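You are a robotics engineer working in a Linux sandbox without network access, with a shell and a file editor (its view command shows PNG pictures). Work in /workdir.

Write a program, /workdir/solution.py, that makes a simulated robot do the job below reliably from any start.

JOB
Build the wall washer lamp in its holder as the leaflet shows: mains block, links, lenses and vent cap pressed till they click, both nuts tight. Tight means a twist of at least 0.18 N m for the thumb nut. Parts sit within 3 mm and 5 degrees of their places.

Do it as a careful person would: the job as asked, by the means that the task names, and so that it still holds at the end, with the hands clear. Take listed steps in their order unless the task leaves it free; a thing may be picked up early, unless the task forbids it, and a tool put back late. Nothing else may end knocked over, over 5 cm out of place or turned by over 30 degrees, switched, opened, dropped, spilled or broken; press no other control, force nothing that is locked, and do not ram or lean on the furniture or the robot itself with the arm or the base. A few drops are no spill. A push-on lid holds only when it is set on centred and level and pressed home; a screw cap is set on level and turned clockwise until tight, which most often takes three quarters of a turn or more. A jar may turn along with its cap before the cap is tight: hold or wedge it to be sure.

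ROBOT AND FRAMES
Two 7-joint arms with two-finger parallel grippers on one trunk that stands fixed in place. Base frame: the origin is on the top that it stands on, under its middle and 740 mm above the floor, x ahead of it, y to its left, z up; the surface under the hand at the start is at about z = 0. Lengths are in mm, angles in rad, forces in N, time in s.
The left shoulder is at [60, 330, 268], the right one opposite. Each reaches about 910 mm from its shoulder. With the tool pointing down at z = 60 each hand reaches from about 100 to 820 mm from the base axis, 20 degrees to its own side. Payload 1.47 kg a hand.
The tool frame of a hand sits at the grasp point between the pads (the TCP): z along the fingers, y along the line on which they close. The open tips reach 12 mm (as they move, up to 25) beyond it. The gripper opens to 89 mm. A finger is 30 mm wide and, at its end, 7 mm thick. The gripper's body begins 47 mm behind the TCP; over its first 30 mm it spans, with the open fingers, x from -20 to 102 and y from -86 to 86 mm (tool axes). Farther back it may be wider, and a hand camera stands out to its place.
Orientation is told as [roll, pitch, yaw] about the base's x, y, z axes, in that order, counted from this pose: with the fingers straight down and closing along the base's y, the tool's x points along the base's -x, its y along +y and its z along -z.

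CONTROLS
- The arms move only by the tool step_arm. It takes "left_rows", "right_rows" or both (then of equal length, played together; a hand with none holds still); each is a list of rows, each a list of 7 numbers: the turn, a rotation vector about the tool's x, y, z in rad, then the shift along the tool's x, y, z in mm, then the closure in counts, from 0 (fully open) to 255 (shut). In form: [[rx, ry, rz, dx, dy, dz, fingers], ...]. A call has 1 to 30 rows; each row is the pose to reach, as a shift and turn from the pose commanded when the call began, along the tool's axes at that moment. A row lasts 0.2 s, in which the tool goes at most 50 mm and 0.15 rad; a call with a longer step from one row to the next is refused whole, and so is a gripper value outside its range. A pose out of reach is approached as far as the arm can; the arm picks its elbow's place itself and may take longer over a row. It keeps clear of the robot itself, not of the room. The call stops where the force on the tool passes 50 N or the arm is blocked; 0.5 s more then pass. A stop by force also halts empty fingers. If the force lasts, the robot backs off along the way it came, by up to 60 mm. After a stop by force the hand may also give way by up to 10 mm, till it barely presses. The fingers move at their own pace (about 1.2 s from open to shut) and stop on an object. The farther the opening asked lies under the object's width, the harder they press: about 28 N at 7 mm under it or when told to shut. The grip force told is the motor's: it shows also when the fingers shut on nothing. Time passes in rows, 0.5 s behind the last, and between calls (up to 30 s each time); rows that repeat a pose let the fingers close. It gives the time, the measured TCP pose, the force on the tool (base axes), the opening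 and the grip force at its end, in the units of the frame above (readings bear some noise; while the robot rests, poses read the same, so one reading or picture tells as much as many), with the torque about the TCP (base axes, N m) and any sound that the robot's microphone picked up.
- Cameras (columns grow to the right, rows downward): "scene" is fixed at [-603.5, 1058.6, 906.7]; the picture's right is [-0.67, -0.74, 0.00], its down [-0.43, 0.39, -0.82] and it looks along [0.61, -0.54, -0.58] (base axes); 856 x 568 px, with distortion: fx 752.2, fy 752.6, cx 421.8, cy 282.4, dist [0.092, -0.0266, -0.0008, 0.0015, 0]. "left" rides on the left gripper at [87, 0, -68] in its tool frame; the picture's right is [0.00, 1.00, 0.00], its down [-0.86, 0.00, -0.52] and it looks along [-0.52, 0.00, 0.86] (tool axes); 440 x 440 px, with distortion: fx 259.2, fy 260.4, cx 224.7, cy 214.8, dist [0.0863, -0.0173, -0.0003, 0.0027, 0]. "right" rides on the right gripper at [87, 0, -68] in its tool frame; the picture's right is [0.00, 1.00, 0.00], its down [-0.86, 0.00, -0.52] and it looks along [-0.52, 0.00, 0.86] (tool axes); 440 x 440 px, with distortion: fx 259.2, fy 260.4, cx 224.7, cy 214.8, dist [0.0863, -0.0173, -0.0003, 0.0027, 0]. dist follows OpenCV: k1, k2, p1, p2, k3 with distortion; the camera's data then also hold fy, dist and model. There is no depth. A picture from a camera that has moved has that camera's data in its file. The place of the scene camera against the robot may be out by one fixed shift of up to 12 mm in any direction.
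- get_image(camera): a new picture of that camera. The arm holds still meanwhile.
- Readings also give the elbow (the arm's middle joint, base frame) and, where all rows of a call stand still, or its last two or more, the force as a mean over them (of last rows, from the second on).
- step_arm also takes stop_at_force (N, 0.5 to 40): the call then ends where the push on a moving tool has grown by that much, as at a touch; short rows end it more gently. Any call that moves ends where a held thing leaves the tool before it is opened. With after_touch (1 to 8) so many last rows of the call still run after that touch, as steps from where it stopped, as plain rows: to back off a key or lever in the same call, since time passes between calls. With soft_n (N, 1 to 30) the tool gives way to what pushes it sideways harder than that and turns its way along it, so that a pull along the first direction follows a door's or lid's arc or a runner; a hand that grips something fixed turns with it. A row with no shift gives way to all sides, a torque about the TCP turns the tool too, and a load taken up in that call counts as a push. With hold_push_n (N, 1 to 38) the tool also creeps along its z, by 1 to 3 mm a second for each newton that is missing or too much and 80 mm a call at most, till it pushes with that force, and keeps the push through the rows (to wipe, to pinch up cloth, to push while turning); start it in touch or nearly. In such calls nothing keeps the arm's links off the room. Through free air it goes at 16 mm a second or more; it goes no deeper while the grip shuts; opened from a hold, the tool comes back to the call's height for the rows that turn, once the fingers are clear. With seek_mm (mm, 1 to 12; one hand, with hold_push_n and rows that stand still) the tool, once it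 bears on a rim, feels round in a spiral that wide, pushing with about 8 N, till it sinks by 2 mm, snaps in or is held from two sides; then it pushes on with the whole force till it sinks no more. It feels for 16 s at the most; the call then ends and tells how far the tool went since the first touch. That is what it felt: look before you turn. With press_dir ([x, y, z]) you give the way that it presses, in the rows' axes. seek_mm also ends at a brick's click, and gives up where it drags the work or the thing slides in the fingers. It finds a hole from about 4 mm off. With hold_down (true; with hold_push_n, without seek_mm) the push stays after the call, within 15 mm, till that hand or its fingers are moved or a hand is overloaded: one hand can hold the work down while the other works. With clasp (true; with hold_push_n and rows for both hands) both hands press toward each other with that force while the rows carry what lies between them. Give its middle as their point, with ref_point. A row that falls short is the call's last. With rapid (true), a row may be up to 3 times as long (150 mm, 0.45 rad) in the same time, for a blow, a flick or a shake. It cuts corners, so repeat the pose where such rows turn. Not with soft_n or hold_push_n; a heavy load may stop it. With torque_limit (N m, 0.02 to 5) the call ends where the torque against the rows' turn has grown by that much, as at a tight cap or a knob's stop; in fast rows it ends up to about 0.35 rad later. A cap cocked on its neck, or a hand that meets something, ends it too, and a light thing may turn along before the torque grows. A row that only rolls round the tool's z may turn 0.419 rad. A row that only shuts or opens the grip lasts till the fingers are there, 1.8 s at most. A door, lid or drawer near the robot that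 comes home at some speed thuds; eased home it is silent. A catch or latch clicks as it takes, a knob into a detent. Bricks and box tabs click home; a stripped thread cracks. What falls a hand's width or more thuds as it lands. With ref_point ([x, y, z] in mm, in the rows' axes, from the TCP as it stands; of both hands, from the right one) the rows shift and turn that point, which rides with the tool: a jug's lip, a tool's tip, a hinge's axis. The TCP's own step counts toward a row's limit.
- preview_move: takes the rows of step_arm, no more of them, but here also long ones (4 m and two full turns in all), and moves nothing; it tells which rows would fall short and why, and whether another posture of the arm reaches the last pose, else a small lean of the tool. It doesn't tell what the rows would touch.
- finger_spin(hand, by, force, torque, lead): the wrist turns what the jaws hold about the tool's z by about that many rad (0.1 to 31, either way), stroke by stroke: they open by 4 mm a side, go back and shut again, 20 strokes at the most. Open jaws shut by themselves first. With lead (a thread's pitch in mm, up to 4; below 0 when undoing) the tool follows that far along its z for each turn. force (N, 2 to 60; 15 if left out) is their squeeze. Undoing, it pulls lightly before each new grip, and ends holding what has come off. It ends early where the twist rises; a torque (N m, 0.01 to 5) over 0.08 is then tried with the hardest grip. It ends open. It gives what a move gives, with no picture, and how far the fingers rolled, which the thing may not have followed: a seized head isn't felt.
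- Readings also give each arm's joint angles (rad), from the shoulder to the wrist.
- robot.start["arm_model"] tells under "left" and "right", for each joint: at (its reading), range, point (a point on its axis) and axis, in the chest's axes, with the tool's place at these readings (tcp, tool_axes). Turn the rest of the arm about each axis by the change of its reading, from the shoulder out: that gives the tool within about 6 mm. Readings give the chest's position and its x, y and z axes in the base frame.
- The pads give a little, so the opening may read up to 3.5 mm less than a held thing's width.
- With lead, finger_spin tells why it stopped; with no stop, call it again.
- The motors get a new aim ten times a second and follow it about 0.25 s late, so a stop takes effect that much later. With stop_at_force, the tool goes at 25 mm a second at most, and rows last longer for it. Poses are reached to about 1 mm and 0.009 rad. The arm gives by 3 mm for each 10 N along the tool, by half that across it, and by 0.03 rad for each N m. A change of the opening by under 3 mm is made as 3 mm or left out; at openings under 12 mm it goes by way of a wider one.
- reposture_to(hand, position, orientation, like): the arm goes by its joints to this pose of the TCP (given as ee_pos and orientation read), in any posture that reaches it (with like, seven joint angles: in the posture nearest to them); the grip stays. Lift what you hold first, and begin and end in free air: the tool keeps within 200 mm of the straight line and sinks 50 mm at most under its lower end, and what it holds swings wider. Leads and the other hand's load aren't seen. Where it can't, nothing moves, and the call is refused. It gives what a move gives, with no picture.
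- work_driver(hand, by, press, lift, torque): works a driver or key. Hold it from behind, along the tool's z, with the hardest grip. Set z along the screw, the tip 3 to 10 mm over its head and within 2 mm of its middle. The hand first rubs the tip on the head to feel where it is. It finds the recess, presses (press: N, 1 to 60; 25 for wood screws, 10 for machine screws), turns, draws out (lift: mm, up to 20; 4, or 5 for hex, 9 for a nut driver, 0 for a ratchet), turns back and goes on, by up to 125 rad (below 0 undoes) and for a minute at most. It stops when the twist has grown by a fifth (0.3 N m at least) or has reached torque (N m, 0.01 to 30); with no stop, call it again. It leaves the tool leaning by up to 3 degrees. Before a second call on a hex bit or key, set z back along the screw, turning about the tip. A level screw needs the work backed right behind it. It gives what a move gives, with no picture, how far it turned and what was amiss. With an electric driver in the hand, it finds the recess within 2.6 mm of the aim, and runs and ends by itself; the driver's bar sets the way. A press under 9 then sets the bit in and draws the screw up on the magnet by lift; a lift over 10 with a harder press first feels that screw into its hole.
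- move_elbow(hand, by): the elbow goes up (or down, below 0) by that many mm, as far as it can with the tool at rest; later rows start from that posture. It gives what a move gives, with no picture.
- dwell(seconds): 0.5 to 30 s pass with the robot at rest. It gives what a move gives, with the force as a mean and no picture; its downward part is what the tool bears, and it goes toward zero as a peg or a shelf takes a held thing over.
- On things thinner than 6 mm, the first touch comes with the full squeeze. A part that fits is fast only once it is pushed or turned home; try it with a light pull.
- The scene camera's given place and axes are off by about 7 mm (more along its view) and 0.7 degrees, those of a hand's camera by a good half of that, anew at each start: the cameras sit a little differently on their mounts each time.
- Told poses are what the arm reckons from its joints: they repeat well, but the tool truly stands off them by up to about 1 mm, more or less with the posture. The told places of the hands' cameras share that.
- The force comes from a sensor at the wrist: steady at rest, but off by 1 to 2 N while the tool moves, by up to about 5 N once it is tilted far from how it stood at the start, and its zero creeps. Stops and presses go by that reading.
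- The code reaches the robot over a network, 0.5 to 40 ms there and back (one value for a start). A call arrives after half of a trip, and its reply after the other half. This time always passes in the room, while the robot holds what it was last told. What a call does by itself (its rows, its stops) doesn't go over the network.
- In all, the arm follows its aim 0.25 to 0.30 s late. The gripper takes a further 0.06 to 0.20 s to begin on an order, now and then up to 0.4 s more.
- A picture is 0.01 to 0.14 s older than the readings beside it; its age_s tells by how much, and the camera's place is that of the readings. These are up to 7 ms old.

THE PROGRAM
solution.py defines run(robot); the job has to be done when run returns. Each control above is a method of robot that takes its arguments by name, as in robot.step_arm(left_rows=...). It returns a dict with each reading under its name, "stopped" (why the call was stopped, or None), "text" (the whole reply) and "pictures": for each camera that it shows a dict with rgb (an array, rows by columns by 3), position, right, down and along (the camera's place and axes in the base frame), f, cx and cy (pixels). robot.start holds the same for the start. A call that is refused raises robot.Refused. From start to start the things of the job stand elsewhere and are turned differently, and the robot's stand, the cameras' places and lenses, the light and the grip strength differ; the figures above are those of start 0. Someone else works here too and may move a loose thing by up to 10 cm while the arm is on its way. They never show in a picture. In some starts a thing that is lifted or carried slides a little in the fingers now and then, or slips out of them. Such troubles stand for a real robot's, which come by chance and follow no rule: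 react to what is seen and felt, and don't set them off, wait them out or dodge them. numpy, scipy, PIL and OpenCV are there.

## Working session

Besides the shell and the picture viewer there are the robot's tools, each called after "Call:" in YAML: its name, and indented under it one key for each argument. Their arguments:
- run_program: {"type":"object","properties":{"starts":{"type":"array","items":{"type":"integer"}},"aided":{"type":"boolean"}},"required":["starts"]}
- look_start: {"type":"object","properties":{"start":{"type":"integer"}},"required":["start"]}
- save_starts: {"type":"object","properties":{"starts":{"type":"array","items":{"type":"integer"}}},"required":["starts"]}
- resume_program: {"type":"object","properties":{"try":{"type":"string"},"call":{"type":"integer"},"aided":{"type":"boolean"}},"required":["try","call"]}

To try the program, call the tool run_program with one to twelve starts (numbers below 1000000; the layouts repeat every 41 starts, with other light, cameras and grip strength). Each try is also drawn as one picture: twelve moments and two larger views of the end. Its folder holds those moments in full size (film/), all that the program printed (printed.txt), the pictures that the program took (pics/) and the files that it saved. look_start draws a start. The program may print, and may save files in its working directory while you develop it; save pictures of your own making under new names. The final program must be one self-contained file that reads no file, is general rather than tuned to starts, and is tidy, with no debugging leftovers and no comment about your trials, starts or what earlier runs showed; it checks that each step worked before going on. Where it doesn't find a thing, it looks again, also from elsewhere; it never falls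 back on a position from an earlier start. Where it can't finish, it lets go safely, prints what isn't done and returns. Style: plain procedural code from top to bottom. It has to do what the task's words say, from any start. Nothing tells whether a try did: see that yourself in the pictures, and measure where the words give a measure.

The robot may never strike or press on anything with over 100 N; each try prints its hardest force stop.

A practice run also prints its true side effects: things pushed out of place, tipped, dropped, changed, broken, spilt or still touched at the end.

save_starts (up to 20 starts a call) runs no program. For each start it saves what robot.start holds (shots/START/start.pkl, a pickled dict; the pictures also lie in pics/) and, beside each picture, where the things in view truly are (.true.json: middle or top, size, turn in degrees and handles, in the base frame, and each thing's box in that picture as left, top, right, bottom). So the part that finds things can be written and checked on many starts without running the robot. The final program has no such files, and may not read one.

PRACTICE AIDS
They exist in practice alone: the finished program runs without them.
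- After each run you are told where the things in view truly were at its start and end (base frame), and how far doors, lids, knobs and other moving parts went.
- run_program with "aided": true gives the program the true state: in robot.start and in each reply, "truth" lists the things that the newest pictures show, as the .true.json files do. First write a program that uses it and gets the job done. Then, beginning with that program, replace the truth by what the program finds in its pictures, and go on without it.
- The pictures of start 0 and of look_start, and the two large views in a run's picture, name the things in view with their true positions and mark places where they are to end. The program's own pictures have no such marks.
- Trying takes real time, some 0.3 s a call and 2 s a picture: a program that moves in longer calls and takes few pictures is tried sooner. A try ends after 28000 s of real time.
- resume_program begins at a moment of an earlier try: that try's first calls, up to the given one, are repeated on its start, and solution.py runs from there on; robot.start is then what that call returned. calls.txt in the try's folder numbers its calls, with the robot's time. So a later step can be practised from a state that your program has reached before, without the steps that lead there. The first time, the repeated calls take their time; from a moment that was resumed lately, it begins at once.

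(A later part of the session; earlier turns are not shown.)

```bash
cd /workdir && cat src/5_find.py src/6_look.py
```

```text
# ---------------------------------------------------------------- finding things

SMALL_PARTS = {"driver": 21, "mains block": 9, "red module": 22, "green module": 22, "blue module": 22,
               "link": 8.5, "reflector": 19, "lens": 18.5, "nut": 13, "vent cap": 11}


def discs_in(view, inside, outside, radius, z):
    """Where a disc of this radius on the level z shows the one colour map and its rim the other,
    as a list of (merit, point), best first."""
    eye, along = view.pose[:3, 3], view.pose[:3, 2]
    height = eye[2] - z
    step = max(height / view.focal[0], radius / 8)
    middle = eye + along * height / max(-along[2], 0.5)
    grid = level_grid(middle, min(1.7 * height, 480), step, z)
    pixels = project(view, grid)
    seen = in_picture(view, pixels).astype(np.float32)
    ticks = np.arange(-int((radius + 14) / step), int((radius + 14) / step) + 1) * step
    out = np.hypot(*np.meshgrid(ticks, ticks)) - radius

    def mean(image, mask):
        return cv2.filter2D(image, -1, (mask / mask.sum()).astype(np.float32), borderType=cv2.BORDER_CONSTANT)

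    core, rim = out < 0, (out > 3) & (out < 12)
    merit = (mean(sample(inside, pixels) * seen, core) * mean(sample(outside, pixels) * seen, rim)
             / np.maximum(mean(seen, rim), 0.7))
    peaks = (merit == ndimage.maximum_filter(merit, int(2 * radius / step) | 1)) & (merit > 0.15) & in_clear_sight(view, pixels)
    found = []
    for value, point in sorted(zip(merit[peaks], grid[peaks]), key=lambda spot: -spot[0]):
        if all(np.linalg.norm(point - other) > radius for _, other in found):
            found.append((value, point))
    return found


def rows_of_three(first, second, third):
    """Poses of the rows of three spots that lie 62 mm apart, one from each list, with their merits."""
    rows = []
    for (a, start), (b, middle), (c, end) in product(first[:14], second[:14], third[:14]):
        if abs(np.linalg.norm(end - start) - 124) < 10 and np.linalg.norm((start + end) / 2 - middle) < 5:
            rows.append((a * b * c, frame(*middle[:2], 0, np.arctan2(*(end - start)[1::-1]))))
    return rows


def dot_spots(view, colour):
    colours = colour_maps(view)
    return discs_in(view, np.maximum(colours[colour], colours["mat"] * (colour == "green")), colours["pale"], 7.5, PLATE)


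def find_lamp(view):
    rows = rows_of_three(*(dot_spots(view, colour) for colour in DOTS))
    return max(rows, key=lambda row: row[0])[1] if rows else None


def find_cover(view):
    """The cover, from its three windows: a list of (merit, pose) with one entry at most."""
    colours, form = colour_maps(view), SHAPES["cover"]
    windows = discs_in(view, np.maximum(1 - colours["plain"], ramp(colours["value"], 0.45, 0.3)), colours["plain"], 14, 41.4)
    found = []
    for _, row in rows_of_three(windows, windows, windows):
        pose = row @ frame(-WINDOWS[1])
        body, beyond = (project(view, place(pose, oblong(40, 30, 41.4, x))) for x in (-125, 211))
        shows = [np.mean(sample(colours["plain"], ends) - 0.5) * in_clear_sight(view, ends).mean() for ends in (body, beyond)]
        if shows[0] - shows[1] > 0.2 and mean_at(view, "value", pose, disc(8, 41.4, WINDOWS[1])) < 0.8:
            pose, outline, marks = fit_edges(view, form, pose, (0, 1, 3))
            found.append(((outline + marks) / 2, pose))
    return sorted(found, key=lambda entry: -entry[0])[:1]


def slant(view, point):
    """How far the line of sight to the point is from upright."""
    x, y, z = view.pose[:3, 3] - point
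    return np.arctan2(np.hypot(x, y), z)


def parts_apart(part, other):
    """How far the middles of two parts lie apart on the bench."""
    first, second = (place(each.pose, SHAPES[each.kind].points.mean(0)) for each in (part, other))
    return np.hypot(*(first - second)[:2])


def overlap(part, other):
    """Whether two sightings would take up the same place."""
    if "cover" in (part.kind, other.kind):
        return part.kind == other.kind
    return parts_apart(part, other) < max(SMALL_PARTS[part.kind] + SMALL_PARTS[other.kind] - 4, 20)


def hidden(eye, obstacles, point):
    """Whether one of the obstacles stands between the eye and the point, or on the point."""
    return gap(obstacles, np.linspace(point, eye, 60), 1) < 0


def apartness(view, form, pose):
    """How much of what lies just around a part is the mat or its tape marks (0 to 1)."""
    points, normals, is_mark = model_edges(view, form, pose)
    pixels = project(view, place(pose, points)) + normals * (2 + 3 / pixel_size(view, pose[:3, 3]))
    pixels = pixels[~is_mark & in_clear_sight(view, pixels)]
    colours = colour_maps(view)
    return sample(np.maximum(colours["mat"], colours["yellow"]), pixels).mean() if len(pixels) > 8 else 0.0


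def still_needed(bench, kind):
    return sum(step.kind == kind for step in STEPS[len(bench.built):])


def of_kind(bench, kind):
    """The loose parts of a kind, the best seen first, and no more of them than are still to be built in."""
    return sorted((part for part in bench.loose if part.kind == kind), key=lambda part: -part.merit)[:still_needed(bench, kind)]


def surely_seen(bench, kind):
    return sum(part.merit > 0.5 for part in of_kind(bench, kind))


def screens(bench):
    """The large things that may hide a small part."""
    covers = [piece for part in of_kind(bench, "cover") for piece in shape_blocks(SHAPES["cover"], part.pose)]
    return bench.tall + lamp_blocks(bench.lamp)[:1] + covers


def sightings(bench, view, sought):
    """The upright loose parts that a view shows on the mat, as records of kind, pose and merit,
    together with those of the sought ones that no other part explains better."""
    eye, colours = view.pose[:3, 3], colour_maps(view)
    covers = [Record(kind="cover", pose=pose, merit=merit) for merit, pose in find_cover(view)
              if gap(lamp_blocks(bench.lamp), place(pose, box_surface((-150, 150), (-20, 20), (10, 15), 20))) > 0]
    covers += [part for part in sought if part.kind == "cover"]
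    covers = sorted((part for part in covers if part.merit > 0.5), key=lambda part: -part.merit)[:1]
    blockers, seen = screens(Record(**{**vars(bench), "loose": covers or bench.loose})), []
    for kind in (kind for kind in SMALL_PARTS if still_needed(bench, kind)):
        form, radius = SHAPES[kind], SMALL_PARTS[kind]
        ground = np.maximum(colours["mat"], colours["yellow"] * (form.colour != "yellow"))
        for merit, point in discs_in(view, colours[form.colour], ground, radius, form.height / 2):
            if merit > 0.22 and on_bench(bench, point) and slant(view, point) < 0.96 and not hidden(eye, blockers, point):
                merit, pose = locate(view, kind, frame(*point[:2]), 9 + form.radius - radius)
                seen.append(Record(kind=kind, pose=pose, merit=merit * ramp(apartness(view, form, pose), 0.5, 0.8)))
    sought = [part for part in sought if part.kind != "cover"]
    seen = sought + [part for part in seen if not any(part.kind == other.kind and overlap(part, other) for other in sought)]
    parts = []
    for part in sorted(seen, key=lambda part: -part.merit):
        if part.merit > 0.4 and not any(overlap(part, other) for other in parts):
            parts.append(part)
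    for part in parts + covers:
        part.coarseness = pixel_size(view, part.pose[:3, 3])
    return parts + covers


def on_bench(bench, point, within=720):
    along, across, _ = place(inverse(bench.lamp), point)
    return abs(along - LAMP_MIDDLE) < within and abs(across) < 450


def shows_bare(view, part):
    """Whether the view shows that the part is not where it is thought to be."""
    form, colours = SHAPES[part.kind], colour_maps(view)
    pixels = project(view, place(part.pose, form.bodies[0].mean(0) + 0.7 * (form.bodies[0] - form.bodies[0].mean(0))))
    pixels = pixels[in_clear_sight(view, pixels)]
    return len(pixels) > len(form.bodies[0]) / 2 and sample(colours["mat"], pixels).mean() > 0.8


def take_in(bench, view, sought=()):
    """Brings the list of loose parts up to date with a view. Returns the parts that it shows."""
    parts = sightings(bench, view, list(sought))
    bench.loose = [part for part in bench.loose if not shows_bare(view, part)]
    for part in parts:
        rivals = [other for other in bench.loose if overlap(part, other)]
        if all(trust(part) > trust(other) or (other.kind == part.kind and part.merit > 0.55 and parts_apart(part, other) > 8)
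               for other in rivals):
            bench.loose = [other for other in bench.loose if all(other is not rival for rival in rivals)] + [part]
    return parts


def suspects(bench, view, kind):
    """The patches of this kind's colour and size in a view that no known thing accounts for, each as its points."""
    form, colour = SHAPES[kind], colour_maps(view)[SHAPES[kind].colour]
    eye, level = view.pose[:3, 3], form.height / 2
    grid = level_grid(eye + view.pose[:3, 2] * eye[2] / max(-view.pose[2, 2], 0.5), eye[2], 1.5, level)
    pixels = project(view, grid)
    patches = ((sample(colour, pixels) > 0.5) & in_clear_sight(view, pixels)).astype(np.uint8)
    parts = bench.built + [part for other in SHAPES for part in of_kind(bench, other)]
    known = [place(part.pose, SHAPES[part.kind].points) for part in parts]
    known += [place(bench.lamp, prism(oblong, (363, 105, 0, LAMP_MIDDLE), (361, 99, PLATE, LAMP_MIDDLE)))]
    for points in known:
        fill_hull(patches, (on_level(view, points, level) - grid[0, 0])[:, :2] / 1.5, 0)
    thinnest = 8 if form.colour == "yellow" else 4
    labels, count = ndimage.label(ndimage.binary_opening(ndimage.binary_fill_holes(patches), np.ones((thinnest, thinnest))))
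    found = []
    for label in range(1, count + 1):
        patch = grid[labels == label]
        middle = patch.mean(0)
        if len(patch) > 50 and np.linalg.norm(patch - middle, axis=1).max() < 1.2 * form.radius + form.height / 2 + 4 \
                and on_bench(bench, middle) and not hidden(eye, bench.tall, middle):
            found.append(patch)
    return found


def differences(before, after, grid, zone):
    """Where two views from much the same place differ on a grid, once they are made to match within the zone."""
    old, new = (cv2.GaussianBlur(sample(view.rgb, project(view, grid)), (0, 0), 1.0) for view in (before, after))
    greys = [image.mean(2).astype(np.uint8) for image in (old, new)]
    corners = cv2.goodFeaturesToTrack(greys[0], 200, 0.01, 6, mask=zone)
    warp, _ = cv2.estimateAffinePartial2D(corners, cv2.calcOpticalFlowPyrLK(*greys, corners, None)[0], ransacReprojThreshold=1.5)
    old, new = np.log(cv2.warpAffine(old, warp, zone.shape[::-1], borderMode=cv2.BORDER_REPLICATE) + 25), np.log(new + 25)
    pixels, near = project(after, grid), np.ones((3, 3))
    seen, solid = in_clear_sight(after, pixels), sample(colour_maps(after)["mat"], pixels) < 0.5
    new -= np.median((new - old)[seen & solid], 0).clip(*np.median((new - old)[seen], 0) + [[-0.05], [0.05]])
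    change = np.maximum(new - cv2.dilate(old, near), cv2.erode(old, near) - new).max(2)
    return (seen & solid & (change > 0.09)).astype(np.uint8)


def changes_on_lamp(bench, before, after, colour):
    """The patches of a colour that have come on or against the holder since the earlier view,
    largest first, each as its points."""
    level = 35.0
    grid = level_grid(place(bench.lamp, [LAMP_MIDDLE, 0, 0]), 260, 1.0, level)
    zone = np.zeros(grid.shape[:2], np.uint8)
    holder = place(bench.lamp, prism(oblong, *((376, 114, z, LAMP_MIDDLE) for z in (0, 60))))
    fill_hull(zone, (on_level(after, holder, level) - grid[0, 0])[:, :2])
    changed = differences(before, after, grid, zone)
    for part in bench.loose:
        fill_hull(changed, (on_level(after, place(part.pose, SHAPES[part.kind].points), level) - grid[0, 0])[:, :2], 0)
    solid = ndimage.binary_fill_holes(ndimage.binary_closing(ndimage.binary_opening(changed, np.ones((2, 2))), np.ones((5, 5))))
    labels, count = ndimage.label(ndimage.binary_opening(solid, np.ones((9, 9))))
    if DEV: cv2.imwrite("change_%d.png" % DEV.calls, np.hstack([sample(after.rgb, project(after, grid))[..., ::-1], np.dstack([changed * 255, (labels > 0) * 255, zone * 90])]).astype(np.uint8))  #dev
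    patches, surface = [], lamp_surface(bench)
    for label in range(1, count + 1):
        patch = grid[labels == label]
        if zone[labels == label].sum() > 60 and mean_at(after, colour, frame(), patch) > 0.2:
            rest = next((z for z in range(100, 8, -2) if gap(surface, on_level(after, patch.mean(0)[None], z)) < 8), 8)
            patches.append(on_level(after, patch, rest + 3))
    return sorted(patches, key=len, reverse=True)


def trust(part):
    return part.merit / part.coarseness ** 0.5


def furniture(bench, views):
    """Obstacles for the leaning leaflet and the bin behind the lamp, from the mat that they hide."""
    grid = level_grid(place(bench.lamp, [LAMP_MIDDLE, 0, 0]), 760, 4, 0)
    bare, shown = np.zeros(grid.shape[:2], bool), {"pale": 0, "blue": 0}
    for view in views:
        pixels = project(view, grid)
        seen = in_clear_sight(view, pixels)
        bare |= seen & (sample(colour_maps(view)["mat"], pixels) > 0.7)
        shown = {colour: share + seen * sample(colour_maps(view)[colour], pixels) for colour, share in shown.items()}
    behind = (grid[..., 0] > bench.lamp[0, 3] + 170) & (grid[..., 0] < bench.lamp[0, 3] + 420)
    regions, count = ndimage.label(ndimage.binary_opening(behind & ~bare, np.ones((21, 21))))
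    blocks = []
    for label in range(1, count + 1):
        x, y, _ = grid[regions == label].T
        front = x < np.percentile(x, 1) + 40
        left, right = y[front].max() + 8, y[front].min() - 8
        foot = frame(np.percentile(x, 1) - 8, (left + right) / 2)
        if (shown["blue"][regions == label] > 0.5).mean() > 0.3:
            blocks.append(block(foot @ frame(120), 240, left - right, 130))
        elif left - right > 300:
            blocks += [block(foot @ frame(tilt=0.45) @ frame(100, 0, -60), 200, left - right, 380)]
    return blocks


# ---------------------------------------------------------------- looking around

def overhead_views(arm, bearings, radius, height):
    """Views straight down from places on a circle round the arm's column."""
    bench = arm.bench
    for bearing in bearings:
        camera = from_polar(arm, arm.side * np.radians(bearing), radius, height, tilt=-CAMERA_TILT)
        pose = camera @ frame(-CAMERA_AHEAD, 0, -CAMERA_UP)
        if (bench.lamp is None or on_bench(bench, camera[:3, 3], 680)) and reach_left(arm, pose) > 0 and reaches(arm, pose):
            yield take_view(arm)


def viewpoints(arm, point, heading):
    """Free hand poses from which the camera shows the point, the nearest and steepest views with this heading first."""
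    bearing, poses = polar(arm, frame(*point))[0], []
    for turned, back, aside, height in product((heading, bearing, bearing + 1.3, bearing - 1.3),
                                               (68, 45, 20, -10, -40, -80, -125), (0, 45, -45, 90, -90, 130, -130),
                                               (55, 80, 110, 150, 200, 260)):
        out, up = np.hypot(CAMERA_AHEAD - back, aside), CAMERA_UP + height
        if abs(aside) < 0.5 * up and out < 0.85 * up:
            poses.append((up + out + 45 * abs(wrap(turned - heading)), frame(*point, turned) @ frame(-back, aside, height)))
    for _, pose in sorted(poses, key=lambda entry: entry[0]):
        if reach_left(arm, pose, EASY_FOLD) > 0 and polar(arm, pose)[1] > 195 and not ruled_out(arm, pose, 25) \
                and is_free(arm.bench, [pose], hand_points(89), 12):
            yield pose


def look_at(arm, point, heading, radius=None):
    """A view of the point from close by, with as little as can be of this radius round it hidden,
    or None where the arm finds no place for it."""
    arm.opening, poses = WIDE_OPEN, viewpoints(arm, point, heading)
    if radius:
        obstacles, outline = screens(arm.bench), disc(0.9 * radius, 8, *point[:2], 8)
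        poses = sorted(islice(poses, 60), key=lambda pose: sum(
            hidden(place(pose, [CAMERA_AHEAD, 0, CAMERA_UP]), obstacles, edge) for edge in outline))
    for pose in islice(poses, 4):
        if reaches(arm, pose):
            return take_view(arm)
    return None


def overview_poses(arm):
    """Hand poses from which the camera shows the whole lamp, or most of it, the best first."""
    middle = arm.bench.lamp @ frame(LAMP_MIDDLE)
    area, poses = place(middle, box_surface((-200, 200), (-65, 65), (0, 60), 40)), []
    for height, turn, tilt, ahead in product((330, 390, 450), (0, 0.7, -0.7, 1.4, -1.4), (0, -0.27, -0.54), range(-120, 200, 40)):
        camera = frame(*middle[:2, 3], height, polar(arm, middle)[0] + turn) @ frame(ahead, tilt=tilt)
        up, left, back = place(inverse(camera @ frame(tilt=CAMERA_TILT)), area).T
        shown = (np.maximum(abs(up), abs(left)) < -0.78 * back) & clear_of_gripper(left / back, up / back)
        poses.append((height + abs(ahead) + 25 * abs(turn) - 1500 * shown.mean(), camera @ frame(-CAMERA_AHEAD, 0, -CAMERA_UP)))
    return (pose for _, pose in sorted(poses, key=lambda entry: entry[0])
            if reach_left(arm, pose, EASY_FOLD) > 15 and np.hypot(*(pose[:2, 3] - arm.shoulder[:2] * [1, -1])) > 245
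            and is_free(arm.bench, [pose], hand_points(89), 12))


def still_view(arm, pose):
    """Takes in the view with the open hand at rest in this pose. Returns it, or None where the arm finds no way."""
    arm.opening = WIDE_OPEN
    if not reaches(arm, pose):
        return None
    play(arm, [pose] * 2)
    view = take_view(arm)
    take_in(arm.bench, view)
    return view


def remember_lamp(arm):
    """Keeps a picture of the whole lamp, to tell later whether something has fallen on it."""
    views = (Record(arm=arm, pose=pose, view=still_view(arm, pose)) for pose in islice(overview_poses(arm), 4))
    arm.bench.overview = next((overview for overview in views if overview.view), None)


def strays_on_lamp(bench, kind):
    """The patches of this kind's colour that have come to lie on or against the lamp since it was last pictured."""
    last = bench.overview
    view = last and still_view(last.arm, last.pose)
    bench.loose = [part for part in bench.loose
                   if part.kind == "cover" or gap(lamp_blocks(bench.lamp), place(part.pose, SHAPES[part.kind].points)) > 2]
    return changes_on_lamp(bench, last.view, view, SHAPES[kind].colour) if view else []


def measure(view, form, guess):
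    """Fits a shape that lies within some mm of the guess, keeping its heading. Returns (merit, pose)."""
    fits = [fit_edges(view, form, guess @ frame(x, y), (0, 1), (3, 2, 1.5, 1.5))
            for x, y in product(np.arange(-4.5, 5, 1.5), np.arange(-7.5, 8, 1.5))]
    return max(((0.6 * outline + 0.4 * marks - 0.02 * distance(pose, guess), pose) for pose, outline, marks in fits),
               key=lambda fit: fit[0])


def dot_sightings(view, lamp):
    """The pixels at which a view shows the coloured dots, with their places along the lamp."""
    found = []
    for colour, x in DOTS.items():
        expected = place(lamp, [x, 0, PLATE])
        near = [point for merit, point in dot_spots(view, colour) if merit > 0.4 and np.linalg.norm(point - expected) < 28]
        if near:
            pose, outline, _ = fit_edges(view, SHAPES["dot"], frame(*near[0]), (0, 1))
            if outline > 0.6 and in_clear_sight(view, project(view, place(pose, disc(10, 0)))).all():
                found.append((view, x, project(view, pose[:3, 3])))
    return found


def calibrate(arm):
    """Finds how the camera truly sits on the hand, and where this arm reckons the lamp to be,
    from views of the dots with the hand turned several ways."""
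    bench, found = arm.bench, []
    dots = [place(bench.lamp, [x, 0, PLATE]) for x in DOTS.values()]
    dots.sort(key=lambda dot: abs(polar(arm, frame(*dot))[1] - 380))
    for turn, back, height in ((0, -20, 190), (-1.9, -20, 190), (-1.9, 35, 85), (0, 35, 85), (1.9, 35, 85), (1.9, -20, 190)):
        poses = [frame(*dot, polar(arm, frame(*dot))[0] + turn * share) @ frame(-back, 0, height)
                 for share in (1, 0.8) for dot in dots]
        poses = [pose for pose in poses if reach_left(arm, pose, EASY_FOLD) > 0 and is_free(bench, [pose], hand_points(89), 12)]
        if any(reaches(arm, pose) for pose in poses[:3]):
            found += dot_sightings(take_view(arm), bench.lamp)
    if len({id(view) for view, _, _ in found}) < 4 or len({x for _, x, _ in found}) < 2:
        raise Failed(f"the {arm.name} camera does not see the lamp's dots")

    def misses(values):
        lamp, errors = frame(*values[6:8], 0, values[8]), [values[:3] / 30, values[3:6] * 10]
        for view, x, pixel in found:
            view.pose = view.told @ frame(*values[:6])
            errors.append(project(view, place(lamp, [x, 0, PLATE])) - pixel)
        return np.concatenate(errors)

    fit = least_squares(misses, np.r_[arm.mount, bench.lamp[:2, 3], heading_of(bench.lamp)], x_scale="jac")
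    fit = least_squares(misses, fit.x, x_scale="jac", loss="soft_l1", f_scale=0.5)
    note("calibrated", arm.name, len(found), fit.x[:3], np.degrees(fit.x[3:6]), fit.x[6:8], np.degrees(fit.x[8]), np.std(fit.fun[6:]), abs(fit.fun[6:]).max())  #dev
    arm.mount = fit.x[:6]
    arm.lamp = bench.lamp = frame(*fit.x[6:8], 0, fit.x[8])


def survey(bench):
    """Finds the lamp, the furniture and the loose parts, and calibrates both cameras."""
    for arm in bench.arms + bench.arms[:1]:
        if not arm.parked:
            arm.parked = reposture(arm, parking_pose(arm))
    views = []
    for radius, height in ((370, 440), (300, 400)):
        for arm in bench.arms:
            for view in overhead_views(arm, (-75, -40, -5, 30, 65, 100), radius, height):
                views.append((arm, view))
                if bench.lamp is None:
                    bench.lamp = find_lamp(view)
        if bench.lamp is not None:
            break
    else:
        raise Failed("the lamp's base is not to be seen")
    bench.tall = robot_blocks(bench.arms) + furniture(bench, [view for _, view in views])
    for arm in bench.arms[::-1]:
        calibrate(arm)
    for arm, view in views:
        view.pose = view.told @ frame(*arm.mount)
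    bench.tall = robot_blocks(bench.arms) + furniture(bench, [view for _, view in views])
    for _, view in views:
        take_in(bench, view)
    remember_lamp(bench.arms[0])
    note("loose", [(part.kind, part.pose[:2, 3].round(1).tolist(), round(float(part.merit), 2)) for part in bench.loose])  #dev


def examine(bench, view, kind, guess, expected=None):
    """Takes in a close view of the place where a part is thought to lie. Returns the part, if it is there."""
    if kind == "cover":
        pose, outline, marks = fit_edges(view, SHAPES[kind], guess, (0, 1, 3), (9, 6, 4, 3, 2, 1.5))
        merit = min(outline, marks)
    elif kind in bench.fallen:
        merit, pose = identify(view, kind, [*place(guess, SHAPES[kind].points.mean(0))[:2], 0], 24, expected)
    else:
        merit, pose = locate(view, kind, guess, 18)
    sought = [Record(kind=kind, pose=pose, merit=merit)]
    seen = [part for part in take_in(bench, view, sought) if part.kind == kind and distance(part.pose, guess) < 35]
    note("looked", kind, guess[:2, 3], [(part.pose[:2, 3], np.degrees(lean_of(part.pose)), part.merit, truth_off(part.pose, kind)) for part in seen], [part.merit for part in sought])  #dev
    return min(seen, key=lambda part: distance(part.pose, guess), default=None)
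```

```bash
cd /workdir && cat src/7_pick.py
```

```text
# ---------------------------------------------------------------- planning grasps

def handling(width, tips, rim, entered, offset=0.0, probe=(0, 0)):
    """A part's size between the fingers, the height of the fingertips above its underside, how high above
    its seat it stands when it misses it and at most when it has entered, the grip's place along it, and
    the opening and the depth under its top at which the fingertips rest on it."""
    return Record(width=width, tips=tips, rim=rim, entered=entered, offset=offset, probe=probe)


HANDLING = {"driver": handling(40, 7, 5.8, 3, offset=-4), "mains block": handling(36, 6, 11, 6),
            **{f"{colour} module": handling(42, 2, 11, 7, probe=(24, 5)) for colour in DOTS},
            "link": handling(16, 4, 9.9, 6.5, offset=4), "reflector": handling(38, 6, 5, 3.2, probe=(22, 0)),
            "lens": handling(38, 5, 4, 2.8), "cover": handling(58, 16, 20.1, 10, probe=(36, 9.1)),
            "nut": handling(26, 5, 16.5, 12), "vent cap": handling(22, 3, 9.3, 5)}
WRIST_TURNS = (0, 0.8, -0.8, 1.6, -1.6)


def is_upright(part):
    return lean_of(part.pose) < 0.1


def building_grips(part):
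    """The grips with which an upright part can be built in, as (the part's pose or one that looks the same,
    the hand's pose in the part's frame, width)."""
    how, turns = HANDLING[part.kind], SHAPES[part.kind].turns or 16
    grips = [frame(how.offset, 0, how.tips + tip_length(how.width), turn) for turn in (0, PI)]
    return [(part.pose @ frame(heading=2 * PI * k / turns), grip, how.width) for grip in grips for k in range(turns)]


def flank_headings(part):
    """The headings across which the fingers meet the part squarely."""
    x, y, z = part.pose[:3, :3].T
    if SHAPES[part.kind].turns == 0:
        if abs(z[2]) > 0.99:
            return np.arange(16) * PI / 8
        x = y = np.cross(z, [0, 0, 1])
    return {np.arctan2(axis[1], axis[0]) + side for axis in (x, y, z) if abs(axis[2]) < 0.12 for side in (PI / 2, -PI / 2)}


def flank_grips(part, headings, tilts):
    """Grips on the flanks of a part however it rests, with the fingers' corners just clear of what it rests on."""
    grips = []
    for heading in headings:
        turned = frame(*part.pose[:2, 3], 0, heading)
        points = place(inverse(turned) @ part.pose, SHAPES[part.kind].points)
        right, left = points[:, 1].min(), points[:, 1].max()
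        flanks = [points[abs(points[:, 1] - side) < 1.2] for side in (left, right)]
        low, high = np.max([flank.min(0) for flank in flanks], 0), np.min([flank.max(0) for flank in flanks], 0)
        width, tip, span = left - right, tip_length(left - right), high[0] - low[0]
        headroom = max((high[2] - low[2]) / 2 - 4.5, 0) * (SHAPES[part.kind].turns > 0)
        for tilt, out, on_pad in product(tilts, (0, 0.2 * span, 0.38 * span) if 15 < span < 60 else (0,), (0, 8, -8, 12, -12)):
            middle = (low + high) / 2 + [np.copysign(out, tilt), 0, 0]
            grasp = frame(*middle, tilt=tilt) @ frame(-on_pad, 0, tip - 7)
            grasp = shifted(grasp, z=max(points[:, 2].min() + 1.5 - lowest(grasp, oblong(30, 1, -tip)), 0))
            along, _, up = place(inverse(grasp), middle + [0, 0, headroom])
            if width < 70 and abs(along) < 13 and up > -tip - 1:
                grips.append((part.pose, inverse(part.pose) @ turned @ grasp, width))
    return grips


def finger_room(bench, part, grasp, width):
    """The widest of a few openings with which the hand comes into this pose clear of all else, or None."""
    for opening in int(width + 0.5) + np.array([16, 11, 7]):
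        cloud = np.vstack([place(grasp @ frame(z=back), hand_points(opening)) for back in (0, 14, 45, 85)])
        if cloud[:, 2].min() > 0.5 and gap(bench.tall, cloud, 1) > 0 and gap(low_obstacles(bench, part), cloud, 4) > 2.5:
            return opening
    return None


def ease(arm, pose, width, fold=EASY_FOLD):
    """How easily the arm grips something of this width in this pose; negative where it cannot."""
    spare = reach_left(arm, pose, fold, width)
    if spare > 0:
        spare = min(spare, reach_left(arm, at_least(drawn_back(pose), pose[2, 3] + 90), fold, width))
    if spare < 0 or ruled_out(arm, pose, 6):
        return min(spare, -5)
    return min(spare, 70) * (1 - 0.1 * abs(polar(arm, pose)[3]) - 0.5 * lean_of(pose))


def grasp_plans(bench, part, grips, worth, fold=EASY_FOLD):
    """The ways to take the part with these grips, best first: easy to reach, with room for the fingers,
    and with a high worth(arm, grip, width) for what is to follow."""
    plans = []
    for arm, (pose, grip, width) in product(bench.arms, grips):
        at_part = ease(arm, pose @ grip, width, fold)
        onward = worth(arm, grip, width) if at_part > 0 else 0
        if onward > 0:
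            plans.append(Record(arm=arm, part=part, pose=pose, grip=grip, width=width, fold=fold, spare=at_part,
                                ease=np.sqrt(at_part * onward) - 3 * arm.parked))
    tight = []
    for plan in sorted(plans, key=lambda plan: -plan.ease):
        opening = finger_room(bench, part, plan.pose @ plan.grip, plan.width)
        if opening and opening > plan.width + 15:
            yield plan
        elif opening:
            tight.append((round(opening - plan.width), plan))
    yield from (plan for _, plan in sorted(tight, key=lambda entry: -entry[0]))


def building_plans(bench, part, seat):
    return grasp_plans(bench, part, building_grips(part), lambda arm, grip, width: ease(arm, seat @ grip, width, TIGHTEST_FOLD))


def moving_plans(bench, part, skew=0.0):
    """The best few ways to take the part however it rests, with the fingers square to it or askew by an angle."""
    headings = [heading + skew for heading in flank_headings(part)]
    grips = flank_grips(part, headings, (0, 0.13, 0.22, 0.3, 0.36, 0.43, 0.52, 0.7, -0.26, -0.4, -0.52, -0.7))
    if part.kind == "cover":
        grips = [(pose, shifted(grip, z=higher), width) for (pose, grip, width), higher in product(grips, (0, 18))]
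    return islice(grasp_plans(bench, part, grips, lambda arm, grip, width: 70 - np.hypot(*grip[:2, 3]), TIGHTEST_FOLD + 14), 10)


def turned_like(pose, other, turns):
    """The pose that looks like the first one and is turned most nearly like the other."""
    step = inverse(pose) @ other
    angle = np.arctan2(step[1, 0] - step[0, 1], step[0, 0] + step[1, 1])
    return pose @ frame(heading=round(angle * turns / (2 * PI)) * 2 * PI / turns if turns else angle)


def nearest_rest(kind, pose):
    """The resting pose on the mat that a part takes when it is let go in this pose."""
    form, turns = SHAPES[kind], SHAPES[kind].turns or 24
    rests = [rest @ frame(heading=2 * PI * k / turns) for rest, k in product(form.rests, range(turns))]
    rest = min((turned_like(frame(), pose @ inverse(rest), 0) @ rest for rest in rests), key=lambda rest: turn_between(rest, pose))
    return shifted(rest, *(place(pose, form.points) - place(rest, form.points)).mean(0)[:2])


def turning_tilt(part, grip, width):
    """How far to tilt the hand back so that a tipped part comes upright, or from upside down onto its side:
    (how poorly that does, from its miss in angle and the fall that is left; the hand's tilt)."""
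    grasp, hand = part.pose @ grip, hand_points(int(width))
    top = place(frame(heading=-heading_of(grasp)), part.pose[:3, 2])
    wanted = np.arctan2(top[0], top[2]) % (2 * PI)
    wanted -= PI / 2 * (wanted > 2)
    options = []
    for tilt in np.radians([-45, -55, -65, -72]):
        fall = lowest(frame(tilt=tilt) @ inverse(grip), SHAPES[part.kind].points) - lowest(frame(tilt=tilt), hand) + 1.5
        options.append((abs(lean_of(grasp) - tilt - wanted) / 0.25 + max(fall, 0) / 9, tilt))
    return min(options)


def turning_plans(bench, part):
    """The ways to take a tipped part so that tilting the hand back turns it onto a face on which it stays."""
    top, headings = part.pose[:3, 2], []
    for heading in flank_headings(part):
        turned = frame(tilt=-PI / 2) @ frame(heading=-heading) @ part.pose
        in_line = abs(np.cross(top, frame(heading=heading)[:3, 0])[2]) < 0.15
        if in_line and turn_between(nearest_rest(part.kind, turned), turned) < 1:
            headings.append(heading)
    grips = flank_grips(part, headings, (0, 0.2, 0.4, 0.6))
    return grasp_plans(bench, part, grips, lambda arm, grip, width: 70 - 30 * turning_tilt(part, grip, width)[0])


def useful_plans(bench, part, seat):
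    return building_plans(bench, part, seat) if is_upright(part) else turning_plans(bench, part)


def free_places(bench, plan, tilt, turns, near):
    """Hand poses with this tilt and one of these wrist turns in which the planned grip puts the part down
    on free mat, those nearest to the given poses first."""
    arm, form = plan.arm, SHAPES[plan.part.kind]
    in_hand, hand = inverse(plan.grip), hand_points(int(plan.width + 16))
    tilted = frame(tilt=tilt)
    height = max(-lowest(tilted @ in_hand, form.points), 1.5 - lowest(tilted, hand_points(int(plan.width))))
    body = place(in_hand, box_surface(*zip(form.points.min(0), form.points.max(0)), 9))
    wrist, obstacles = disc(WRIST_OFFSET, HAND_LENGTH), bench.tall + low_obstacles(bench, plan.part)
    large = screens(bench) if tilt < -0.75 else []
    spots = [frame(x, y, height) for x in range(130, 520, 35) for y in range(-630, 631, 35) if on_bench(bench, [x, y, 0], 560)]
    spots.sort(key=lambda spot: sum(distance(spot, pose) for pose in near))
    for spot, turn in product(spots, turns):
        pose = spot @ frame(heading=polar(arm, spot)[0] + turn) @ tilted
        if ease(arm, pose, plan.width) > 12 and gap(obstacles, place(pose, body), 40) > 25 + 14 * (tilt < -0.75) \
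                and gap(obstacles, place(pose, hand)) > 12 and gap(large, place(pose, wrist), 50) > 45:
            yield pose


def better_places(bench, plan, seat):
    """Hand poses that put the part down, resting as it does now, where it can be built in or turned over."""
    others = Record(**{**vars(bench), "loose": [other for other in bench.loose if other is not plan.part]})
    for pose in free_places(bench, plan, tilt_of(plan.pose @ plan.grip), WRIST_TURNS, [plan.pose, plan.pose, seat]):
        onward = next(useful_plans(others, Record(kind=plan.part.kind, pose=pose @ inverse(plan.grip)), seat), None)
        if onward and onward.spare > 15 and onward.ease > 18:
            yield pose


# ---------------------------------------------------------------- picking up and putting down

def look_closely(plan):
    """Measures the planned part from close by and brings the plan up to date."""
    arm, bench, kind = plan.arm, plan.arm.bench, plan.part.kind
    heading = heading_of(plan.pose @ plan.grip)
    middle = place(plan.pose, [0, 0, SHAPES[kind].height / 2]) + [0, 0, 8]
    point = place(frame(*middle, heading), [110, 0, 12]) if kind == "cover" else middle
    view = look_at(arm, point, heading, SMALL_PARTS.get(kind))
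    if view is None:
        arm.dead_ends.append(plan.pose @ plan.grip)
        raise Failed(f"the {arm.name} hand has no place to look at the {kind} from")
    bench.loose = [part for part in bench.loose if part is not plan.part]
    part = examine(bench, view, kind, plan.pose, None if is_upright(plan.part) else plan.pose)
    if part is None:
        bench.lost = plan.pose
        arm.dead_ends += [hand_pose(arm), plan.pose @ plan.grip]
        fetch_unclear(bench, view, kind, plan.pose)
        raise Failed(f"the {kind} is not where it was")
    pose = turned_like(part.pose, plan.pose, SHAPES[kind].turns)
    if turn_between(pose, plan.pose) > 0.3 or reach_left(arm, pose @ plan.grip, plan.fold - 8, plan.width) < 0:
        raise Failed(f"the {kind} lies otherwise than it seemed")
    plan.part, plan.pose = part, pose


def straddle(plan):
    """Brings the open fingers down on both sides of the planned part. Returns the hand's pose on the way back out."""
    arm, bench, kind = plan.arm, plan.arm.bench, plan.part.kind
    look_closely(plan)
    form, grasp = SHAPES[kind], plan.pose @ plan.grip
    if lean_of(grasp) > 0.05:
        arm.dead_ends.append(grasp)
    opening = finger_room(bench, plan.part, grasp, plan.width)
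    if opening is None:
        raise Failed(f"no room for the fingers at the {kind}")
    set_opening(arm, opening)
    over = place(plan.pose, form.points)[:, 2].max() - lowest(grasp, hand_points(opening)) + 13
    above = grasp @ frame(z=over / grasp[2, 2])
    travel(arm, above, grasp)
    pose, outline, _ = fit_edges(take_view(arm), form, plan.pose, (0, 1))
    note("pregrasp", pose[:2, 3] - plan.pose[:2, 3], outline, opening, over)  #dev
    if outline < 0.3 or distance(pose, plan.pose) > 3.5:
        raise Failed(f"the {kind} has been moved")
    settle(arm, above, 1.0)
    if glide(arm, grasp[:3, 3] - hand_pose(arm)[:3, 3], 5, 2.5) and height_over(arm, grasp) > 2:
        bench.lost = grasp
        play(arm, arc(arm, hand_pose(arm), above))
        raise Failed(f"a finger came down on something at the {kind}")
    settle(arm, grasp, 0.6, 10)
    return above


def pick(plan):
    """Takes the part from the mat and notes how it sits in the hand."""
    arm, bench, kind = plan.arm, plan.arm.bench, plan.part.kind
    above, opening = straddle(plan), arm.opening
    set_opening(arm, plan.width - 9)
    width = reading(arm, "grip_width")
    if not plan.width - 3 < width < plan.width + 1.5:
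        note("width", width, plan.width)  #dev
        set_opening(arm, opening)
        play(arm, arc(arm, hand_pose(arm), above))
        raise Failed(f"the fingers did not close on the {kind}")
    planned, found = inverse(plan.grip), inverse(hand_pose(arm)) @ plan.pose
    slack = found[:3, 3] - planned[:3, 3]
    arm.held = Record(kind=kind, width=width, in_hand=shifted(planned, slack[0], 0, slack[2]), origin=hand_pose(arm))
    bench.loose = [part for part in bench.loose if part is not plan.part]
    if DEV.truth: take_view(arm)  #dev
    note("gripped", width, reading(arm, "finger_force"), slack, truth_off(hand_pose(arm) @ arm.held.in_hand, kind))  #dev
    rise(arm, 12)


def square_up(plan, skew):
    """Turns a part that lies askew between the fingers by shutting them on it."""
    arm = plan.arm
    above, opening = straddle(plan), arm.opening
    set_opening(arm, 0)
    note("squared", np.degrees(skew), reading(arm, "grip_width"), plan.width)  #dev
    set_opening(arm, opening)
    play(arm, arc(arm, hand_pose(arm), above))
    middle = plan.pose[:3, 3]
    plan.part.pose = frame(*middle, skew) @ frame(*-middle) @ plan.pose


def let_go(arm, held, height):
    """Opens the fingers a little and lifts them off the part."""
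    arm.held = None
    set_opening(arm, held.width + 9)
    rise(arm, height)


def put_down(arm, places, unsure=0.0):
    """Sets the held part on the mat with the hand in the first of these poses that proves free, or else where it
    was taken from, or else straight under the hand. The part may sit higher in the hand by so many unsure mm."""
    held = arm.held
    for goal in chain(islice(places, 6), [held.origin]):
        if go(arm, shifted(goal, z=26), [shifted(goal, z=-unsure)]):
            settle(arm, shifted(goal, z=26), 1.5)
            lower(arm, 26.5 + unsure, 3, 1.5)
            note("put", hand_pose(arm)[:3, 3] - goal[:3, 3], np.degrees(polar(arm, goal)[3:5]), reading(arm, "joint angles"))  #dev
            if height_over(arm, goal) < 8 or goal is held.origin:
                break
            rise(arm, 26)
    else:
        note("TROUBLE put straight down", hand_pose(arm)[:3, 3])  #dev
        lower(arm, lowest(hand_pose(arm) @ held.in_hand, SHAPES[held.kind].points) + 0.5 + unsure, 3, 1.5)
    part = Record(kind=held.kind, pose=nearest_rest(held.kind, hand_pose(arm) @ held.in_hand), merit=0.6, coarseness=1.0)
    let_go(arm, held, 32 + unsure / 2)
    arm.bench.loose.append(part)


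def footprint(part):
    """Points just over the mat that fill the part's outline as seen from above."""
    points, inside = place(part.pose, SHAPES[part.kind].points), np.zeros((81, 81), np.uint8)
    grid = level_grid(points.mean(0), 40, 1.0, 3.0)
    fill_hull(inside, (points - grid[0, 0])[:, :2])
    return grid[inside > 0]


def move_to_better_place(bench, part, seat):
    """Moves a part that cannot be used from where it lies; or else turns it where it is,
    or moves a neighbour that is in the fingers' way."""
    for plan in moving_plans(bench, part):
        if next(better_places(bench, plan, seat), None) is not None:
            note("relay", part.kind, plan.arm.name, plan.pose[:2, 3], np.degrees(polar(plan.arm, plan.pose @ plan.grip)[3:5]), polar(plan.arm, plan.pose @ plan.grip)[1], plan.width, plan.spare)  #dev
            pick(plan)
            put_down(plan.arm, better_places(bench, plan, seat))
            return
    for skew in (0.4, -0.4, 0.6, -0.6) * (SHAPES[part.kind].turns > 0):
        for plan in moving_plans(bench, part, skew):
            note("relay skew", part.kind, plan.arm.name, plan.pose[:2, 3], np.degrees(polar(plan.arm, plan.pose @ plan.grip)[3:5]), polar(plan.arm, plan.pose @ plan.grip)[1], plan.width, plan.spare)  #dev
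            square_up(plan, skew)
            return
    neighbours = [other for other in bench.loose if other.kind != "cover" and 0 < distance(other.pose, part.pose) < 85]
    neighbours.sort(key=lambda other: distance(other.pose, part.pose))
    plan = next((plan for other in neighbours for plan in moving_plans(bench, other)), None)
    if plan is None:
        bench.loose, bench.lost = [other for other in bench.loose if other is not part], part.pose
        for arm in bench.arms:
            arm.dead_ends = []
        if part.kind != "cover":
            bench.fallen.add(part.kind)
            fetch_stray(bench, part.kind, footprint(part))
        raise Failed(f"the {part.kind} is out of reach")
    note("relay neighbour", plan.part.kind, plan.pose[:2, 3])  #dev
    pick(plan)
    places = free_places(bench, plan, tilt_of(plan.pose @ plan.grip), WRIST_TURNS, [plan.pose])
    put_down(plan.arm, (pose for pose in places if distance(pose, part.pose) > 130))


def turn_over(bench, plan):
    """Picks a tipped part up, tilts the hand far back and puts the part down on its next face."""
    _, tilt = turning_tilt(plan.part, plan.grip, plan.width)
    note("turn", plan.part.kind, plan.arm.name, np.degrees([lean_of(plan.pose), lean_of(plan.pose @ plan.grip), tilt]), plan.width)  #dev
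    pick(plan)
    put_down(plan.arm, free_places(bench, plan, tilt, (1.2, -1.2), [plan.pose]))
    straighten(plan.arm, polar(plan.arm, hand_pose(plan.arm))[0])


def put_aside(arm):
    """Sets the held part on free mat, near where it was taken from."""
    held = arm.held
    plan = Record(arm=arm, part=Record(kind=held.kind), grip=inverse(held.in_hand), width=held.width)
    put_down(arm, free_places(arm.bench, plan, tilt_of(held.origin), WRIST_TURNS, [held.origin]))


# ---------------------------------------------------------------- getting lost parts back

def stray_plans(bench, kind, patch):
    """Ways to pinch whatever lies at the patch with the fingertips above the known things, the lowest and narrowest first."""
    solids, plans = lamp_surface(bench) + low_obstacles(Record(lamp=None, built=[], loose=bench.loose)), []
    for k, along in product(range(24), (0, 11, -11, 17, -17)):
        turned = frame(*patch.mean(0)[:2], 0, heading_of(bench.lamp) + k * PI / 12)
        points = place(inverse(turned), patch)
        between = points[abs(points[:, 0] - along) < 15, 1]
        if len(between) < len(patch) / 3 or np.ptp(between) > 76:
            continue
        width, middle = np.ptp(between), (between.min() + between.max()) / 2
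        opening = int(min(width + 22, 86))
        sweep = box_surface((-15, 15), (-opening / 2, opening / 2), (0, 0.1), 4) + [along, middle, 0]
        for tips in np.arange(2, patch[0, 2] + 12, 2):
            grasp = turned @ frame(along, middle, tips + tip_length(width - 4))
            if gap(solids, place(shifted(turned, z=tips), sweep), 3) > 1.5 \
                    and gap(solids + bench.tall, place(grasp, hand_points(opening)), 3) > 1.5:
                plans += [(tips + 0.5 * width + 0.4 * abs(along) + 3 * arm.parked,
                           Record(arm=arm, part=Record(kind=kind), grasp=grasp, width=width, opening=opening))
                          for arm in bench.arms if ease(arm, grasp, width, TIGHTEST_FOLD) > 0]
                break
    return [plan for _, plan in sorted(plans, key=lambda entry: entry[0])]


def fetch_stray(bench, kind, patch, higher=0):
    """Pinches what lies at the patch, unless it is fixed there, and sets it on free mat. Returns whether it did."""
    plans = stray_plans(bench, kind, patch)
    note("stray", kind, place(inverse(bench.lamp), patch.mean(0)), len(patch), len(plans), truth_near(frame(*patch.mean(0)), kind))  #dev
    plan = next((plan for plan in plans[:4] if reaches(plan.arm, shifted(plan.grasp, z=60), plan.grasp)), None)
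    if plan is None:
        return False
    arm, grasp = plan.arm, shifted(plan.grasp, z=higher)
    set_opening(arm, plan.opening)
    if lower(arm, height_over(arm, grasp), 4, 2.5):
        rise(arm, 2.5)
    set_opening(arm, 0, soft_n=8)
    width = reading(arm, "grip_width")
    note("pinch", place(inverse(bench.lamp), hand_pose(arm)[:3, 3]), np.degrees(wrap(heading_of(grasp) - heading_of(bench.lamp))), height_over(arm, grasp), plan.width, width)  #dev
    pull, lift = (4, 35) if kind in SMALL_PARTS else (10, 68)
    if width < 7 or lower(arm, -7, pull, 0.5):
        note('stuck', hand_pose(arm)[:3, 3] - grasp[:3, 3], reading(arm, 'ft_force'))  #dev
        set_opening(arm, plan.opening)
        rise(arm, 45)
        return False
    rise(arm, lift, 5)
    plan.width, plan.grip = reading(arm, "grip_width"), frame(z=tip_length(width) + 25)
    arm.held = Record(kind=kind, width=plan.width, in_hand=inverse(plan.grip), origin=shifted(grasp, z=2))
    put_down(arm, free_places(bench, plan, 0, WRIST_TURNS, [grasp]), 24)
    bench.lost = bench.loose.pop().pose
    view = look_at(arm, bench.lost[:3, 3] + [0, 0, 12], heading_of(hand_pose(arm)), SMALL_PARTS.get(kind))
    if view is not None:
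        examine(bench, view, kind, bench.lost)
    return True


def fetch_unclear(bench, view, kind, spot):
    """Takes a fallen part that shows near the spot but cannot be made out, as it leans on another, to free mat."""
    patches = suspects(bench, view, kind) if kind in bench.fallen - {"cover"} else []
    for patch in patches:
        if distance(frame(*patch.mean(0)), spot) < 30:
            fetch_stray(bench, kind, patch)
            return


def drag_stray(bench, patch):
    """Rests the shut fingertips on what lies at the patch and draws it off the side of the lamp."""
    across = place(inverse(bench.lamp), patch.mean(0))[1]
    shift = bench.lamp[:3, 1] * np.copysign(max(80 - abs(across), 25), across)
    for arm, turn in product(sorted(bench.arms, key=lambda arm: arm.parked), (0, PI)):
        touch, arm.opening = frame(*patch.mean(0), heading_of(bench.lamp) + turn) @ frame(z=tip_length(0)), 0
        if ease(arm, touch, 0, TIGHTEST_FOLD) > 0 and reaches(arm, shifted(touch, z=50), touch, shifted(touch, *shift)):
            lower(arm, 55, 4, 2.5)
            glide(arm, shift, 10, 3)
            note("drag", across, hand_pose(arm)[:3, 3] - touch[:3, 3])  #dev
            rise(arm, 45)
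            return


def clear_lamp(bench, kind, heights):
    """Takes what has fallen on or against the lamp to the mat, gripping it in the middle, higher by each of
    the heights in turn. A small part that even a low grip does not catch is drawn off the lamp's side."""
    for attempt, higher in enumerate(heights):
        patches = strays_on_lamp(bench, kind)
        if not patches or (surely_seen(bench, kind) == still_needed(bench, kind) and len(patches[0]) < 550):
            return
        patch = patches[attempt % len(patches)]
        out = np.linalg.norm(patch - patch.mean(0), axis=1)
        patch = patch[out < out.min() + 41]
        if not fetch_stray(bench, kind, patch, higher) and higher < 0 and kind in SMALL_PARTS:
            drag_stray(bench, patch)


def inspect(bench, kind, spot):
    """Looks from close by whether a part of this kind lies at the spot."""
    for arm in sorted(bench.arms, key=lambda arm: abs(polar(arm, spot)[1] - 400) + 150 * arm.parked):
        view = look_at(arm, spot[:3, 3] + [0, 0, 20], polar(arm, spot)[0], SMALL_PARTS[kind])
        if view is not None:
            if examine(bench, view, kind, spot) is None:
                fetch_unclear(bench, view, kind, spot)
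            return


def search(bench, kind, wanted, around, tries=None):
    """Looks again from above, nearest to a place first, till so many parts of this kind are known."""
    bench.searches += 1
    shift = 12 * (bench.searches % 3 - 1)
    places = [(arm, bearing + shift, radius, height) for radius, height in ((290, 330), (470, 400))
              for arm in bench.arms for bearing in range(-90, 110, 30)]
    places.sort(key=lambda at: distance(around, from_polar(at[0], at[0].side * np.radians(at[1]), at[2], 0)))
    inspected = []
    for arm, bearing, radius, height in places[:tries]:
        arm.opening = WIDE_OPEN
        for view in overhead_views(arm, [bearing], radius, height):
            take_in(bench, view)
            patches = suspects(bench, view, kind) if kind in bench.fallen - {"cover"} else []
            spots = sorted((frame(*patch.mean(0)[:2]) for patch in patches), key=lambda spot: distance(around, spot))
            note("search", kind, len(of_kind(bench, kind)), wanted, [spot[:2, 3] for spot in spots])  #dev
            for spot in spots[:3]:
                if surely_seen(bench, kind) < wanted and all(distance(spot, other) > 15 for other in inspected):
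                    inspected.append(spot)
                    inspect(bench, kind, spot)
            if surely_seen(bench, kind) >= wanted:
                return
```

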